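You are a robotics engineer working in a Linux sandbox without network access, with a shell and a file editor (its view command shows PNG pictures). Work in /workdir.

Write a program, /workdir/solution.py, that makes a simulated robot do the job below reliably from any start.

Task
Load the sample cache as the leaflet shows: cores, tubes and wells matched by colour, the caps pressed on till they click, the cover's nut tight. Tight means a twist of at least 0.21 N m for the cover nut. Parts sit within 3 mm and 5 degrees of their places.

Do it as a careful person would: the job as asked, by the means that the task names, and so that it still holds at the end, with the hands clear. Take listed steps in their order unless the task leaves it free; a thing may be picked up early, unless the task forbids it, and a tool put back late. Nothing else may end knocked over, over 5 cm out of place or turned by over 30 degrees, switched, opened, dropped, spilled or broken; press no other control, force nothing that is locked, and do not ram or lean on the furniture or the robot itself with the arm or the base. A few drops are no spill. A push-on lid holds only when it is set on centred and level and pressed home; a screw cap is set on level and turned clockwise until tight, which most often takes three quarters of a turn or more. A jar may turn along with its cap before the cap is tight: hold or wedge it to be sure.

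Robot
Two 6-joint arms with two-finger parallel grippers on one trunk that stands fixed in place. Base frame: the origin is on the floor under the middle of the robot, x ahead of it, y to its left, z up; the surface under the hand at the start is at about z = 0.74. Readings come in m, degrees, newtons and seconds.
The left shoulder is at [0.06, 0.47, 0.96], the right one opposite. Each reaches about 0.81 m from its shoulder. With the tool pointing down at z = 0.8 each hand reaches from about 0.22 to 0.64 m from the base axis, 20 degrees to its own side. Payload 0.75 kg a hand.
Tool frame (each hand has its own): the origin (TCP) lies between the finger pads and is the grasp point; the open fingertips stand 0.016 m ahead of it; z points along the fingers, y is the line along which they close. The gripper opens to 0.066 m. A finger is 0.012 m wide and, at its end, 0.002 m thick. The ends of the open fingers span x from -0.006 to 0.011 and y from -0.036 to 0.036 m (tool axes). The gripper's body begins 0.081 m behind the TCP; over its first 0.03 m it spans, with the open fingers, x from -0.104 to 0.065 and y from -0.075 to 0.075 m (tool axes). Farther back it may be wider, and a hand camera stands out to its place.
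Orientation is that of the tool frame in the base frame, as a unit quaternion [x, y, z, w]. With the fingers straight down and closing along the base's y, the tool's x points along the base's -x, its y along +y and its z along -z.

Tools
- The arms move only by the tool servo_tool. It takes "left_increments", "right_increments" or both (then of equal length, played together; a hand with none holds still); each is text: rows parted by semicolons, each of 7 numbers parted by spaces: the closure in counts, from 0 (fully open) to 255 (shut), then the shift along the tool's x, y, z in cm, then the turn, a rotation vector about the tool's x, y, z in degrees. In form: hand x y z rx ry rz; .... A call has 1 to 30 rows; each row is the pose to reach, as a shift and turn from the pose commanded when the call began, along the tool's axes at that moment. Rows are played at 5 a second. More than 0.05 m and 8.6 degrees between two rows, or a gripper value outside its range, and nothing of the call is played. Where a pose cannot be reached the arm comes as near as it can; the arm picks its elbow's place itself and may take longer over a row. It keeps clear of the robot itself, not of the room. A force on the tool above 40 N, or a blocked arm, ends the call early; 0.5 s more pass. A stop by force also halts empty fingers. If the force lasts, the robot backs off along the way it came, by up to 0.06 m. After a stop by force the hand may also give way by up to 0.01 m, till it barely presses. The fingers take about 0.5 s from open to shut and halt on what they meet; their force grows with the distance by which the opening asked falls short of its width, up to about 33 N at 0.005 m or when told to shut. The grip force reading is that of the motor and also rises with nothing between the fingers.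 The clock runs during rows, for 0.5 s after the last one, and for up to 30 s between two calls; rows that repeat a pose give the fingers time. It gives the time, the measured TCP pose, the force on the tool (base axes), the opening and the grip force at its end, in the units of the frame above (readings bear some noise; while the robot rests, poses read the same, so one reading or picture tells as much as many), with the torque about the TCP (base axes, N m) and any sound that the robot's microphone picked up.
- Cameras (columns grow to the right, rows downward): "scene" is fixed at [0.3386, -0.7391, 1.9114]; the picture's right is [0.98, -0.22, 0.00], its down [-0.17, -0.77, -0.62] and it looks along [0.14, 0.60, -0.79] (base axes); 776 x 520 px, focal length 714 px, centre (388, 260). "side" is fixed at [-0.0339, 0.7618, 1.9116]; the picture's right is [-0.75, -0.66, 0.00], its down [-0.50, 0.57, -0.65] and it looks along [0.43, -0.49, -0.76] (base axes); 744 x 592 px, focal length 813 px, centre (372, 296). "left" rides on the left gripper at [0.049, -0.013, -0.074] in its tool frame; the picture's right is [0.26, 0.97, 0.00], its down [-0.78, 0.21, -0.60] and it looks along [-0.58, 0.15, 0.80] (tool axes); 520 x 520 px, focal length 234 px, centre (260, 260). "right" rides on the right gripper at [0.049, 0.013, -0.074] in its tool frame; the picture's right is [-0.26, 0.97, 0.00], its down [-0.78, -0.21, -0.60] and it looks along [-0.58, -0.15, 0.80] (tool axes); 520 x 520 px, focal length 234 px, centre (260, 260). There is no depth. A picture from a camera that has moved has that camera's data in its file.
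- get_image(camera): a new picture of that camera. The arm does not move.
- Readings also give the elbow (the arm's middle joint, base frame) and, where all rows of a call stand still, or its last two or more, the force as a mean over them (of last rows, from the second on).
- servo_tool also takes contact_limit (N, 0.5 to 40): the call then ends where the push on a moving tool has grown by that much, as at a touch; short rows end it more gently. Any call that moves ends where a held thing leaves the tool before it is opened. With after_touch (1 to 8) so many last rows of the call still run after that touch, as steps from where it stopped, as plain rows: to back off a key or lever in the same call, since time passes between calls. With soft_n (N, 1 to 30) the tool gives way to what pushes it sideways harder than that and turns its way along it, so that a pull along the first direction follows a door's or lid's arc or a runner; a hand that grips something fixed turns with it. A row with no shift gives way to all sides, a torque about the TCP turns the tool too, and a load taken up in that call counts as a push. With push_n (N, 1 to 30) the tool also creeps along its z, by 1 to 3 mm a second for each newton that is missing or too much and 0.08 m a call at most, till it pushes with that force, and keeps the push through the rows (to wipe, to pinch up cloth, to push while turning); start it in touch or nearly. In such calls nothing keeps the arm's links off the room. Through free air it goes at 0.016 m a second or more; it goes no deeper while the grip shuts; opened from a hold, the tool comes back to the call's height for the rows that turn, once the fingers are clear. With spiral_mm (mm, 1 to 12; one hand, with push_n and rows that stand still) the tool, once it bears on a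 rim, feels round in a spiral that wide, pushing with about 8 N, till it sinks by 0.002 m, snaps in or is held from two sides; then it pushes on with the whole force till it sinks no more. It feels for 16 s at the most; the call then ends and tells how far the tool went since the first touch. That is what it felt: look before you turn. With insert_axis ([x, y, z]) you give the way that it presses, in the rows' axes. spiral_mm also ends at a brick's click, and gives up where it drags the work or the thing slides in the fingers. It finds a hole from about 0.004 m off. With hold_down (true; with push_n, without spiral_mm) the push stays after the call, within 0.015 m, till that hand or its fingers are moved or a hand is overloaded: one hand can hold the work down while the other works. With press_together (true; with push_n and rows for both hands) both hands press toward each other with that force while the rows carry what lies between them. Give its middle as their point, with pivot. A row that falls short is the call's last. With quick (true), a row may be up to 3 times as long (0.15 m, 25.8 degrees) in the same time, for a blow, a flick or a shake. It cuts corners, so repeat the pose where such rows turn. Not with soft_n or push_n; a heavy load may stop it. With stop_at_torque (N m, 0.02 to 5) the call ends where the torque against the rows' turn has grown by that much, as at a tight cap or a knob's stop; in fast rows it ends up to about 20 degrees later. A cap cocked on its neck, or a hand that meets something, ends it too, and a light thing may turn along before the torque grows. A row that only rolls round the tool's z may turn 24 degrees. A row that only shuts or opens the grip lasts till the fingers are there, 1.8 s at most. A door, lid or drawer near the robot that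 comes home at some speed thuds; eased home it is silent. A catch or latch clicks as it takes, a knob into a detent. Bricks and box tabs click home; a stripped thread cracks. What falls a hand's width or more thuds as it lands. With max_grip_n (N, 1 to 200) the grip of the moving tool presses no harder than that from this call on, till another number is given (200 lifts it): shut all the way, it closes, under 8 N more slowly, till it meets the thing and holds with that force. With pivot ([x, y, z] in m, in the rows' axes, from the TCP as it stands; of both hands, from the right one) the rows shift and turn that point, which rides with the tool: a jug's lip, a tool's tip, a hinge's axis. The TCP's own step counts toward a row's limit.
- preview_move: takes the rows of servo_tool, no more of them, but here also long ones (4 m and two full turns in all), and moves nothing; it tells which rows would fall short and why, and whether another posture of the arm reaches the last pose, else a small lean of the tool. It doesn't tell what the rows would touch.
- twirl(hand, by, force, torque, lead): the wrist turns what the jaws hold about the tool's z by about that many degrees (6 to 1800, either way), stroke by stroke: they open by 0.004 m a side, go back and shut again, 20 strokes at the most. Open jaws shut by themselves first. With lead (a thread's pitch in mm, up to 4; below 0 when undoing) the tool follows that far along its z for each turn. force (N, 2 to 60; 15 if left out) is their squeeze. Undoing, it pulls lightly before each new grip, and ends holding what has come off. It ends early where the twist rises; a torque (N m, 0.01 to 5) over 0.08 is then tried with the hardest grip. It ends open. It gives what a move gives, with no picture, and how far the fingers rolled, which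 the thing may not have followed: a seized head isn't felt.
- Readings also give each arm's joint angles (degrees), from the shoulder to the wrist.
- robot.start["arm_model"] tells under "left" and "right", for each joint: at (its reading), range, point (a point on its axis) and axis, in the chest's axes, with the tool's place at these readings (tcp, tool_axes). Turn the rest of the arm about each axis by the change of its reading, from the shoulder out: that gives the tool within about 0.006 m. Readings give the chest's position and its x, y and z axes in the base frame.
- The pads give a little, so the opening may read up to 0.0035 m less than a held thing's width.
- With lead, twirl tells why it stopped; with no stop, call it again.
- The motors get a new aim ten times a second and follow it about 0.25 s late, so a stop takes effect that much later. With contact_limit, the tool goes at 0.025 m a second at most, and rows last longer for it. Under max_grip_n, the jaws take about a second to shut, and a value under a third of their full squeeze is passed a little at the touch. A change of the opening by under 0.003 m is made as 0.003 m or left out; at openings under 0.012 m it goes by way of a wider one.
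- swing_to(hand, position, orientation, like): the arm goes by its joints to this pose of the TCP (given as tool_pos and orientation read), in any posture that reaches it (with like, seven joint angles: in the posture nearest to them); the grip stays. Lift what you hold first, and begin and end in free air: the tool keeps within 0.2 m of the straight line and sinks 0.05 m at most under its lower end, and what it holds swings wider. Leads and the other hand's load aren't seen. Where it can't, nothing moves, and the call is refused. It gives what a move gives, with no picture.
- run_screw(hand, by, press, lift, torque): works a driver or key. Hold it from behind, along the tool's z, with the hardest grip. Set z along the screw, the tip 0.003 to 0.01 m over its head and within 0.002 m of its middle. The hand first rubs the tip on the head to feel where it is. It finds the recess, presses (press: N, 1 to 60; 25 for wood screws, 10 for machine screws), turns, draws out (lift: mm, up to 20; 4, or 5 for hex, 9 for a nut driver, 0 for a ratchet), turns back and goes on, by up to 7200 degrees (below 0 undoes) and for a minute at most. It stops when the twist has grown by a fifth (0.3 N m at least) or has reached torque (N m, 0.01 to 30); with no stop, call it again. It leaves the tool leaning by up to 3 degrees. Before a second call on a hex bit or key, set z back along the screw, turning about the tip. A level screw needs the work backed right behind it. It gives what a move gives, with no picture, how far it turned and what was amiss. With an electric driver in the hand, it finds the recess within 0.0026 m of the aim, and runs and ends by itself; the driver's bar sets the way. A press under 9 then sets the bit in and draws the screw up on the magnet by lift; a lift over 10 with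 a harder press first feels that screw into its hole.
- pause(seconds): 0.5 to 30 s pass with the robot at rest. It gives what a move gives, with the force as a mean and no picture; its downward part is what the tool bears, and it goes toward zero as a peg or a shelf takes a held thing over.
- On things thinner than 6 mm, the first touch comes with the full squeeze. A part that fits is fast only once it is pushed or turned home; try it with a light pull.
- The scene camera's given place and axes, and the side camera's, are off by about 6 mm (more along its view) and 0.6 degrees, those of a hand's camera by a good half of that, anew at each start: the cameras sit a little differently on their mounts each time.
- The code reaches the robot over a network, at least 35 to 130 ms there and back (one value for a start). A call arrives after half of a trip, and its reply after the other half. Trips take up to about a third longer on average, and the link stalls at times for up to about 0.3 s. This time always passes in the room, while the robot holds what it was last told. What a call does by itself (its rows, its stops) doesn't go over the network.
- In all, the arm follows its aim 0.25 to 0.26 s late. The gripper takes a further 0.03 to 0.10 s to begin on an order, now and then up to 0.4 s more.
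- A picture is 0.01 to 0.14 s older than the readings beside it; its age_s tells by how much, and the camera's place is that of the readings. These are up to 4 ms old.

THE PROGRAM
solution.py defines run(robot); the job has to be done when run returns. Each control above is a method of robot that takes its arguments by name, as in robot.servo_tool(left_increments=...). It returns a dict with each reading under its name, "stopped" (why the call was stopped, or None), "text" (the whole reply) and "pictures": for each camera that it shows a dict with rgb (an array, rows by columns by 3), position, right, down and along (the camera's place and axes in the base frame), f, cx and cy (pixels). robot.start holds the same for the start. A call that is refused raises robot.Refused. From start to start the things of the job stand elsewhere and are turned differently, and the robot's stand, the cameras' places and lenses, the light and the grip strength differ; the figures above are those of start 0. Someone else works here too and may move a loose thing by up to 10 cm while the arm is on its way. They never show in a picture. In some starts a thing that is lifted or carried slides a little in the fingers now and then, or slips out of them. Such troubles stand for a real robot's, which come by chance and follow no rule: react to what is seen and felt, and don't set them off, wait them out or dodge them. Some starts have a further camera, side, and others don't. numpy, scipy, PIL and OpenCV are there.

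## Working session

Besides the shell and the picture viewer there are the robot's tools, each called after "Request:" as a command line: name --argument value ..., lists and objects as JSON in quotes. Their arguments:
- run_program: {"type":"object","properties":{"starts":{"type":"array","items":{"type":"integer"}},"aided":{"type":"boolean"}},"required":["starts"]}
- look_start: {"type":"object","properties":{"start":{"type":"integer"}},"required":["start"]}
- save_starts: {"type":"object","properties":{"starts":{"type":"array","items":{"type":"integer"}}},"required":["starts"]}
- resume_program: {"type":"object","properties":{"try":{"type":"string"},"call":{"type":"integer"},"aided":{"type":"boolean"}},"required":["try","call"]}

Start 0 reads:
time: 0.0
left_tool_pos: [0.3918, 0.3024, 1.0297]
left_orientation: [0.001, 1.0, 0.003, -0.007]
left_wrist_force: [0.6, 0.7, 0.2]
left_moment: [-0.01, -0.02, 0.01]
left_grip_width: 0.066
left_grip_force: 0.0
left_joint angles: [26.8, 3.2, 0.0, 91.9, 0.1, 85.8, 26.6]
left_elbow: [0.1281, 0.4361, 1.2559]
right_tool_pos: [0.3473, -0.0585, 1.0037]
right_orientation: [-0.002, 1.0, -0.006, -0.006]
right_wrist_force: [0.6, 0.3, 0.2]
right_moment: [0.02, -0.02, 0.0]
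right_grip_width: 0.066
right_grip_force: 0.0
right_joint angles: [55.0, 31.0, 0.0, 55.7, 0.2, 94.2, 54.7]
right_elbow: [0.1781, -0.3021, 1.1861]
chest position: [0.0001, -0.0002, 0.9599]
chest axes: [[1.0, 0.0, 0.0], [0.0, 1.0, 0.0], [0.0, 0.0, 1.0]]
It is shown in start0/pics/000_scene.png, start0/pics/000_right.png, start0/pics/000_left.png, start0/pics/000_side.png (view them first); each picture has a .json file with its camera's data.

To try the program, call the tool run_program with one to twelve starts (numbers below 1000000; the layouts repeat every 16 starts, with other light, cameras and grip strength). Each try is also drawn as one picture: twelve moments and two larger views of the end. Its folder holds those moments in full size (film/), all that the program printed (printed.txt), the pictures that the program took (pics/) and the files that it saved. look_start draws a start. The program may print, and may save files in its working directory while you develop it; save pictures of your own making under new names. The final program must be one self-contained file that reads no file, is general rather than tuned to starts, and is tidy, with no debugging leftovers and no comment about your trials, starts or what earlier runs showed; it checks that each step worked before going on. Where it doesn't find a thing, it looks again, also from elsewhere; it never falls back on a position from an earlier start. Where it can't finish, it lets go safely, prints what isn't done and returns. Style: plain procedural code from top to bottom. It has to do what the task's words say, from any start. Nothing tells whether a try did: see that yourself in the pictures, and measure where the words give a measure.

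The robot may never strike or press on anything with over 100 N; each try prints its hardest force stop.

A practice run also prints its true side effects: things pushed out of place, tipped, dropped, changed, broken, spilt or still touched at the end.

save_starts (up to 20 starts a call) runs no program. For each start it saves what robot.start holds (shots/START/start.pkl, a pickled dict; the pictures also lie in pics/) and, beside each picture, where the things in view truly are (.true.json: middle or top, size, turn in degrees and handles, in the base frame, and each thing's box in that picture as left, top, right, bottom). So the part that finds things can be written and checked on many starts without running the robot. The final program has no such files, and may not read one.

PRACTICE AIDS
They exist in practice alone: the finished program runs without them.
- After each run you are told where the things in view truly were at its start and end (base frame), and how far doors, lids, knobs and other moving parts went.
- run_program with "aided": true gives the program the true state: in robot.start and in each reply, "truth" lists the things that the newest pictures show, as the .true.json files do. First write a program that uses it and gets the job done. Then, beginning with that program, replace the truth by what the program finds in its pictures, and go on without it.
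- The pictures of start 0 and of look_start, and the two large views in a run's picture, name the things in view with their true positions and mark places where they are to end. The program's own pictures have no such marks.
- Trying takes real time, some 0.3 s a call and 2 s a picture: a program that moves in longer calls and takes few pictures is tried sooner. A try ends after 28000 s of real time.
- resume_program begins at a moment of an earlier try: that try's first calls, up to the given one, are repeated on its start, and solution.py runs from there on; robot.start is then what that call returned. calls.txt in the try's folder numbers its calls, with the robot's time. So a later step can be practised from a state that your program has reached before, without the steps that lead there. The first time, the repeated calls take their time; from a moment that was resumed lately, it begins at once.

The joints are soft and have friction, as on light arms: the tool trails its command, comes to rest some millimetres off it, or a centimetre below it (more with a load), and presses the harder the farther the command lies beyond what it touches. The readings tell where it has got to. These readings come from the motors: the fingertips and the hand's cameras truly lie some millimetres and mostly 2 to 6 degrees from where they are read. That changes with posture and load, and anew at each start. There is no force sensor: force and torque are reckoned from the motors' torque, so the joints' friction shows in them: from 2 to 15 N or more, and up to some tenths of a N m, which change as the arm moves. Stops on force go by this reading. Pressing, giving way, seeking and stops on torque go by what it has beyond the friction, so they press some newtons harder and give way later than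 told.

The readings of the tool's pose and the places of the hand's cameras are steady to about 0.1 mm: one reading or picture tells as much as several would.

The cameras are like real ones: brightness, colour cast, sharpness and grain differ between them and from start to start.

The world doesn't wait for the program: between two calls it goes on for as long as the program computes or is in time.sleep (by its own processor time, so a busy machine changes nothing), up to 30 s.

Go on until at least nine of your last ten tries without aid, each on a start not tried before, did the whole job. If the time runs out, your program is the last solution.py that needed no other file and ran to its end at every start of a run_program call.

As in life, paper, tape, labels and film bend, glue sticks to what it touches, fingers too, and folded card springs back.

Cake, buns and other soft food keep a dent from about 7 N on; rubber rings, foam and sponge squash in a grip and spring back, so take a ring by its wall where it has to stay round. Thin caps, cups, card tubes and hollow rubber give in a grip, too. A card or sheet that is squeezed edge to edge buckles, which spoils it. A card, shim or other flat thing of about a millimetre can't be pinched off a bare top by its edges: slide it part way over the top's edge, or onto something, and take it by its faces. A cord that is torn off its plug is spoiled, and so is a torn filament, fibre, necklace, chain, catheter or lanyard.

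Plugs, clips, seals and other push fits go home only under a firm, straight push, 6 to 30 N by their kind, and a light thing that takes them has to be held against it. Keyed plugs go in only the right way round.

```bash
cd /workdir; ls -laR . | head -60; nproc; free -g; python3 -c "import sys, numpy, scipy, cv2, PIL; print(sys.version, numpy.__version__, scipy.__version__, cv2.__version__, PIL.__version__)"
```

```text
.:
total 16
drwxr-xr-x  4 agent agent 4096 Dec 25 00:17 .
drwxr-xr-x 22 root  root  4096 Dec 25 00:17 ..
drwxr-xr-x  2 agent agent 4096 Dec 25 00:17 pics
drwxr-xr-x  3 agent agent 4096 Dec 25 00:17 start0

./pics:
total 8
drwxr-xr-x 2 agent agent 4096 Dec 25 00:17 .
drwxr-xr-x 4 agent agent 4096 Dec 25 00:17 ..

./start0:
total 12
drwxr-xr-x 3 agent agent 4096 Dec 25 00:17 .
drwxr-xr-x 4 agent agent 4096 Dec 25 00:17 ..
drwxr-xr-x 2 agent agent 4096 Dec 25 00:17 pics

./start0/pics:
total 1952
drwxr-xr-x 2 agent agent   4096 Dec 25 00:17 .
drwxr-xr-x 3 agent agent   4096 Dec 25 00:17 ..
-rw-r--r-- 1 agent agent    196 Jan  1  1970 000_left.json
-rw-r--r-- 1 agent agent 304354 Jan  1  1970 000_left.png
-rw-r--r-- 1 agent agent    201 Jan  1  1970 000_right.json
-rw-r--r-- 1 agent agent 293516 Jan  1  1970 000_right.png
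-rw-r--r-- 1 agent agent    198 Jan  1  1970 000_scene.json
-rw-r--r-- 1 agent agent 682033 Jan  1  1970 000_scene.png
-rw-r--r-- 1 agent agent    200 Jan  1  1970 000_side.json
-rw-r--r-- 1 agent agent 685580 Jan  1  1970 000_side.png
2
               total        used        free      shared  buff/cache   available
Mem:               3           0           3           0           0           3
Swap:              0           0           0
3.13.15 (main, Aug  5 2026, 12:25:43) [GCC 15.3.0] 2.3.5 1.16.1 4.12.0 12.3.0
```

View /workdir/start0/pics/000_scene.png

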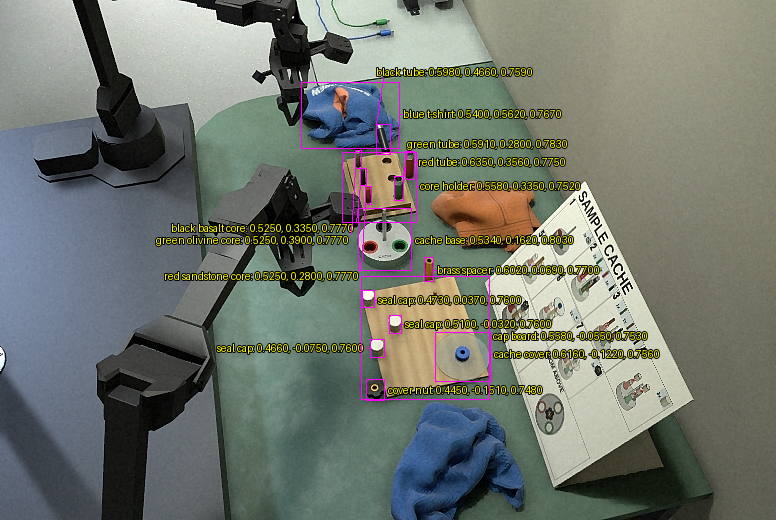

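View /workdir/start0/pics/000_side.png

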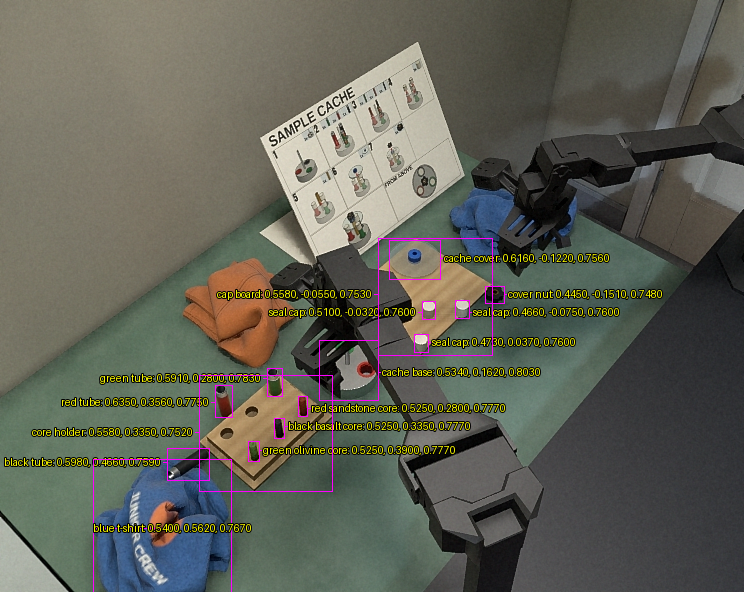

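View /workdir/start0/pics/000_left.png

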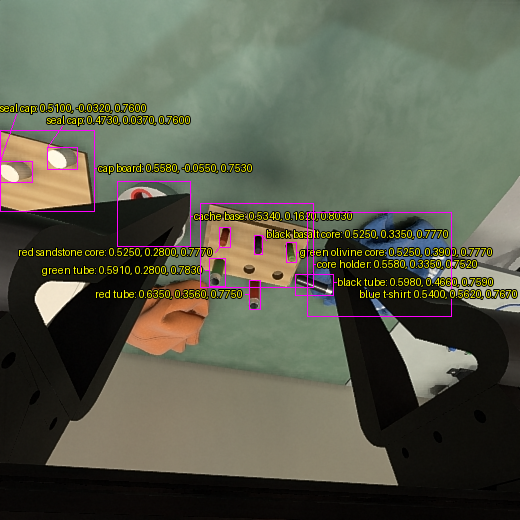

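View /workdir/start0/pics/000_right.png

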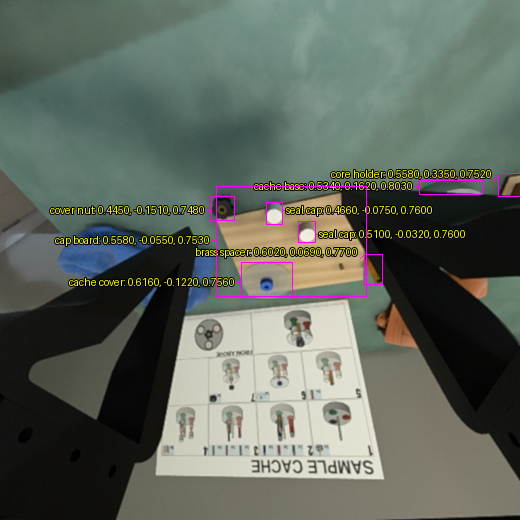

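Request:
save_starts --starts '[0,1,2,3,4,5,6,7,8,9,10,11,12,13,14,15]'

```text
shots/0: start.pkl, pics/000_scene.true.json, pics/000_right.true.json, pics/000_left.true.json, pics/000_side.true.json
shots/1: start.pkl, pics/000_scene.true.json, pics/000_right.true.json, pics/000_left.true.json, pics/000_side.true.json
shots/2: start.pkl, pics/000_scene.true.json, pics/000_right.true.json, pics/000_left.true.json, pics/000_side.true.json
shots/3: start.pkl, pics/000_scene.true.json, pics/000_right.true.json, pics/000_left.true.json, pics/000_side.true.json
shots/4: start.pkl, pics/000_scene.true.json, pics/000_right.true.json, pics/000_left.true.json, pics/000_side.true.json
shots/5: start.pkl, pics/000_scene.true.json, pics/000_right.true.json, pics/000_left.true.json, pics/000_side.true.json
shots/6: start.pkl, pics/000_scene.true.json, pics/000_right.true.json, pics/000_left.true.json, pics/000_side.true.json
shots/7: start.pkl, pics/000_scene.true.json, pics/000_right.true.json, pics/000_left.true.json, pics/000_side.true.json
shots/8: start.pkl, pics/000_scene.true.json, pics/000_right.true.json, pics/000_left.true.json, pics/000_side.true.json
shots/9: start.pkl, pics/000_scene.true.json, pics/000_right.true.json, pics/000_left.true.json, pics/000_side.true.json
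shots/10: start.pkl, pics/000_scene.true.json, pics/000_right.true.json, pics/000_left.true.json, pics/000_side.true.json
shots/11: start.pkl, pics/000_scene.true.json, pics/000_right.true.json, pics/000_left.true.json, pics/000_side.true.json
shots/12: start.pkl, pics/000_scene.true.json, pics/000_right.true.json, pics/000_left.true.json, pics/000_side.true.json
shots/13: start.pkl, pics/000_scene.true.json, pics/000_right.true.json, pics/000_left.true.json, pics/000_side.true.json
shots/14: start.pkl, pics/000_scene.true.json, pics/000_right.true.json, pics/000_left.true.json, pics/000_side.true.json
shots/15: start.pkl, pics/000_scene.true.json, pics/000_right.true.json, pics/000_left.true.json, pics/000_side.true.json
```

```bash
cd /workdir; cat start0/pics/*.json; ls -R shots | head -40
```

```text
{"position": [0.3446, 0.2889, 1.1046], "right": [-0.2548, 0.967, 0.0094], "down": [0.7839, 0.2009, 0.5876], "along": [0.5662, 0.157, -0.8092], "f": 233.8, "cx": 260.0, "cy": 260.0, "age_s": 0.047}{"position": [0.2994, -0.0452, 1.0775], "right": [0.2519, 0.9677, -0.0139], "down": [0.7831, -0.1953, 0.5904], "along": [0.5685, -0.1596, -0.8071], "f": 233.8, "cx": 260.0, "cy": 260.0, "age_s": 0.019}{"position": [0.3386, -0.7391, 1.9114], "right": [0.9752, -0.2213, 0.0], "down": [-0.174, -0.7671, -0.6175], "along": [0.1366, 0.6022, -0.7866], "f": 714.3, "cx": 388.0, "cy": 260.0, "age_s": 0.065}{"position": [-0.0339, 0.7618, 1.9116], "right": [-0.7544, -0.6564, 0.0], "down": [-0.4964, 0.5705, -0.6542], "along": [0.4295, -0.4936, -0.7563], "f": 813.3, "cx": 372.0, "cy": 296.0, "age_s": 0.075}shots:
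0
1
10
11
12
13
14
15
2
3
4
5
6
7
8
9

shots/0:
pics
start.pkl

shots/0/pics:
000_left.json
000_left.png
000_left.true.json
000_right.json
000_right.png
000_right.true.json
000_scene.json
000_scene.png
000_scene.true.json
000_side.json
000_side.png
000_side.true.json

shots/1:
pics
start.pkl
```

```bash
cd /workdir; cat shots/0/pics/000_scene.true.json; echo; python3 -c "
import pickle
s=pickle.load(open('shots/0/start.pkl','rb'))
for k,v in s.items():
    if k=='pictures':
        for c,p in v.items(): print(c,{a:(b if a!='rgb' else b.shape) for a,b in p.items()})
    else: print(k,repr(v))
"
```

```text
{"time_s": 0.0, "things": [{"name": "cache base", "centre": [0.534, 0.162, 0.803], "size": [0.108, 0.108, 0.125], "yaw": -10.0, "tilt": 0, "foot_top_z": [0.74, 0.865], "box": [358, 208, 411, 270]}, {"name": "black tube", "centre": [0.598, 0.466, 0.759], "size": [0.02, 0.02, 0.07], "yaw": -54.0, "tilt": 73, "foot_top_z": [0.738, 0.78], "box": [376, 124, 390, 154]}, {"name": "black basalt core", "centre": [0.525, 0.335, 0.777], "size": [0.012, 0.012, 0.058], "yaw": 90.0, "tilt": 0, "foot_top_z": [0.748, 0.806], "box": [360, 168, 366, 185]}, {"name": "red tube", "centre": [0.635, 0.356, 0.775], "size": [0.02, 0.02, 0.07], "yaw": 93.0, "tilt": 0, "foot_top_z": [0.74, 0.81], "box": [405, 151, 414, 179]}, {"name": "red sandstone core", "centre": [0.525, 0.28, 0.777], "size": [0.012, 0.012, 0.058], "yaw": 90.0, "tilt": 0, "foot_top_z": [0.748, 0.806], "box": [365, 186, 371, 204]}, {"name": "green tube", "centre": [0.591, 0.28, 0.783], "size": [0.02, 0.02, 0.07], "yaw": 90.0, "tilt": 0, "foot_top_z": [0.748, 0.818], "box": [394, 176, 403, 200]}, {"name": "green olivine core", "centre": [0.525, 0.39, 0.777], "size": [0.012, 0.012, 0.058], "yaw": 90.0, "tilt": 0, "foot_top_z":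 [0.748, 0.806], "box": [355, 150, 361, 168]}, {"name": "brass spacer", "centre": [0.602, 0.069, 0.77], "size": [0.016, 0.016, 0.061], "yaw": 2.0, "tilt": 0, "foot_top_z": [0.74, 0.801], "box": [424, 257, 433, 281]}, {"name": "cache cover", "centre": [0.616, -0.122, 0.756], "size": [0.1, 0.1, 0.017], "yaw": 1.0, "tilt": 0, "foot_top_z": [0.748, 0.765], "box": [435, 332, 490, 381]}, {"name": "seal cap", "centre": [0.473, 0.037, 0.76], "size": [0.024, 0.024, 0.024], "yaw": -137.0, "tilt": 0, "foot_top_z": [0.748, 0.772], "box": [362, 290, 374, 307]}, {"name": "seal cap", "centre": [0.51, -0.032, 0.76], "size": [0.024, 0.024, 0.024], "yaw": -177.0, "tilt": 0, "foot_top_z": [0.748, 0.772], "box": [389, 315, 401, 333]}, {"name": "seal cap", "centre": [0.466, -0.075, 0.76], "size": [0.024, 0.024, 0.024], "yaw": 107.0, "tilt": 0, "foot_top_z": [0.748, 0.772], "box": [370, 339, 384, 357]}, {"name": "cover nut", "centre": [0.445, -0.151, 0.748], "size": [0.033, 0.031, 0.016], "yaw": -85.0, "tilt": 0, "foot_top_z": [0.74, 0.756], "box": [366, 379, 384, 400]}, {"name": "core holder", "centre": [0.558, 0.335, 0.752], "size": [0.18, 0.13, 0.024], "yaw": -90.0, "tilt": 0, "foot_top_z": [0.74, 0.764], "box": [342, 152, 416, 222]}, {"name": "cap board", "centre": [0.558, -0.055, 0.753], "size": [0.23, 0.19, 0.026], "yaw": -90.0, "tilt": 0, "foot_top_z": [0.74, 0.766], "box": [361, 276, 489, 399]}, {"name": "blue t-shirt", "centre": [0.54, 0.562, 0.767], "corners": [[0.43, 0.541, 0.742], [0.598, 0.453, 0.741], [0.633, 0.61, 0.742], [0.497, 0.672, 0.759]], "top_z": 0.832, "own_corners": [[0.643, 0.514, 0.742], [0.543, 0.624, 0.741], [0.543, 0.603, 0.76], [0.576, 0.482, 0.741]], "lies_open": 0.21, "neck": [0.472, 0.583, 0.745], "box": [301, 82, 399, 148]}]}
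stopped None
text 'time: 0.0\nleft_tool_pos: [0.3918, 0.3024, 1.0297]\nleft_orientation: [0.001, 1.0, 0.003, -0.007]\nleft_wrist_force: [0.6, 0.7, 0.2]\nleft_moment: [-0.01, -0.02, 0.01]\nleft_grip_width: 0.066\nleft_grip_force: 0.0\nleft_joint angles: [26.8, 3.2, 0.0, 91.9, 0.1, 85.8, 26.6]\nleft_elbow: [0.1281, 0.4361, 1.2559]\nright_tool_pos: [0.3473, -0.0585, 1.0037]\nright_orientation: [-0.002, 1.0, -0.006, -0.006]\nright_wrist_force: [0.6, 0.3, 0.2]\nright_moment: [0.02, -0.02, 0.0]\nright_grip_width: 0.066\nright_grip_force: 0.0\nright_joint angles: [55.0, 31.0, 0.0, 55.7, 0.2, 94.2, 54.7]\nright_elbow: [0.1781, -0.3021, 1.1861]\nchest position: [0.0001, -0.0002, 0.9599]\nchest axes: [[1.0, 0.0, 0.0], [0.0, 1.0, 0.0], [0.0, 0.0, 1.0]]'
time 0.0
left_tool_pos [0.3918, 0.3024, 1.0297]
left_orientation [0.001, 1.0, 0.003, -0.007]
left_wrist_force [0.6, 0.7, 0.2]
left_moment [-0.01, -0.02, 0.01]
left_grip_width 0.066
left_grip_force 0.0
left_joint angles [26.8, 3.2, 0.0, 91.9, 0.1, 85.8, 26.6]
left_elbow [0.1281, 0.4361, 1.2559]
right_tool_pos [0.3473, -0.0585, 1.0037]
right_orientation [-0.002, 1.0, -0.006, -0.006]
right_wrist_force [0.6, 0.3, 0.2]
right_moment [0.02, -0.02, 0.0]
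right_grip_width 0.066
right_grip_force 0.0
right_joint angles [55.0, 31.0, 0.0, 55.7, 0.2, 94.2, 54.7]
right_elbow [0.1781, -0.3021, 1.1861]
chest position [0.0001, -0.0002, 0.9599]
chest axes [[1.0, 0.0, 0.0], [0.0, 1.0, 0.0], [0.0, 0.0, 1.0]]
scene {'position': array([ 0.3386, -0.7391,  1.9114]), 'right': array([ 0.9752, -0.2213,  0.    ]), 'down': array([-0.174 , -0.7671, -0.6175]), 'along': array([ 0.1366,  0.6022, -0.7866]), 'f': 714.3, 'cx': 388.0, 'cy': 260.0, 'age_s': 0.065, 'rgb': (520, 776, 3)}
right {'position': array([ 0.2994, -0.0452,  1.0775]), 'right': array([ 0.2519,  0.9677, -0.0139]), 'down': array([ 0.7831, -0.1953,  0.5904]), 'along': array([ 0.5685, -0.1596, -0.8071]), 'f': 233.8, 'cx': 260.0, 'cy': 260.0, 'age_s': 0.019, 'rgb': (520, 520, 3)}
left {'position': array([0.3446, 0.2889, 1.1046]), 'right': array([-0.2548,  0.967 ,  0.0094]), 'down': array([0.7839, 0.2009, 0.5876]), 'along': array([ 0.5662,  0.157 , -0.8092]), 'f': 233.8, 'cx': 260.0, 'cy': 260.0, 'age_s': 0.047, 'rgb': (520, 520, 3)}
side {'position': array([-0.0339,  0.7618,  1.9116]), 'right': array([-0.7544, -0.6564,  0.    ]), 'down': array([-0.4964,  0.5705, -0.6542]), 'along': array([ 0.4295, -0.4936, -0.7563]), 'f': 813.3, 'cx': 372.0, 'cy': 296.0, 'age_s': 0.075, 'rgb': (592, 744, 3)}
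arm_model {'left': {'at': [26.76, 3.23, 0.0, 91.86, 0.1, 85.84, 26.64], 'range': [[-175.0, 175.0], [-104.0, 70.0], [0.0, 0.0], [2.0, 178.0], [-175.0, 175.0], [-105.0, 126.0], [-175.0, 175.0]], 'point': [[0.06, 0.47, -0.048], [0.06, 0.47, 0.0], [0.06, 0.47, 0.0], [0.1282, 0.4356, 0.2962], [0.306, 0.3459, 0.2784], [0.395, 0.3011, 0.2696], [0.3934, 0.3017, 0.1648]], 'axis': [[0.0, 0.0, -1.0], [0.4502, 0.8929, 0.0], [0.0, 0.0, 0.0], [0.4502, 0.8929, 0.0], [-0.8894, 0.4484, 0.0887], [0.4501, 0.893, -0.0017], [0.0152, -0.0058, 0.9999]], 'slides': [False, False, False, False, False, False, False], 'tcp': [0.392, 0.3023, 0.0698], 'tool_axes': [[-0.9999, 0.0012, 0.0144], [0.0012, 1.0, 0.0058], [-0.0144, 0.0058, -0.9999]]}, 'right': {'at': [55.0, 31.01, 0.0, 55.74, 0.22, 94.21, 54.73], 'range': [[-175.0, 175.0], [-104.0, 70.0], [0.0, 0.0], [2.0, 178.0], [-175.0, 175.0], [-105.0, 126.0], [-175.0, 175.0]], 'point': [[0.06, -0.47, -0.048], [0.06, -0.47, 0.0], [0.06, -0.47, 0.0], [0.1779, -0.3016, 0.2264], [0.2925, -0.138, 0.2377], [0.3497, -0.0562, 0.2434], [0.3484, -0.0574, 0.1387]], 'axis': [[0.0, 0.0, 1.0], [-0.8192, 0.5736, 0.0], [0.0, 0.0, 0.0], [-0.8192, 0.5736, 0.0], [0.5726, 0.8179, 0.0565], [-0.8193, 0.5734, 0.0039], [-0.0129, -0.0116, -0.9999]], 'slides': [False, False, False, False, False, False, False], 'tcp': [0.3472, -0.0585, 0.0437], 'tool_axes': [[-0.9999, -0.0042, 0.0121], [-0.0043, 0.9999, -0.0116], [-0.0121, -0.0116, -0.9999]]}}
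```

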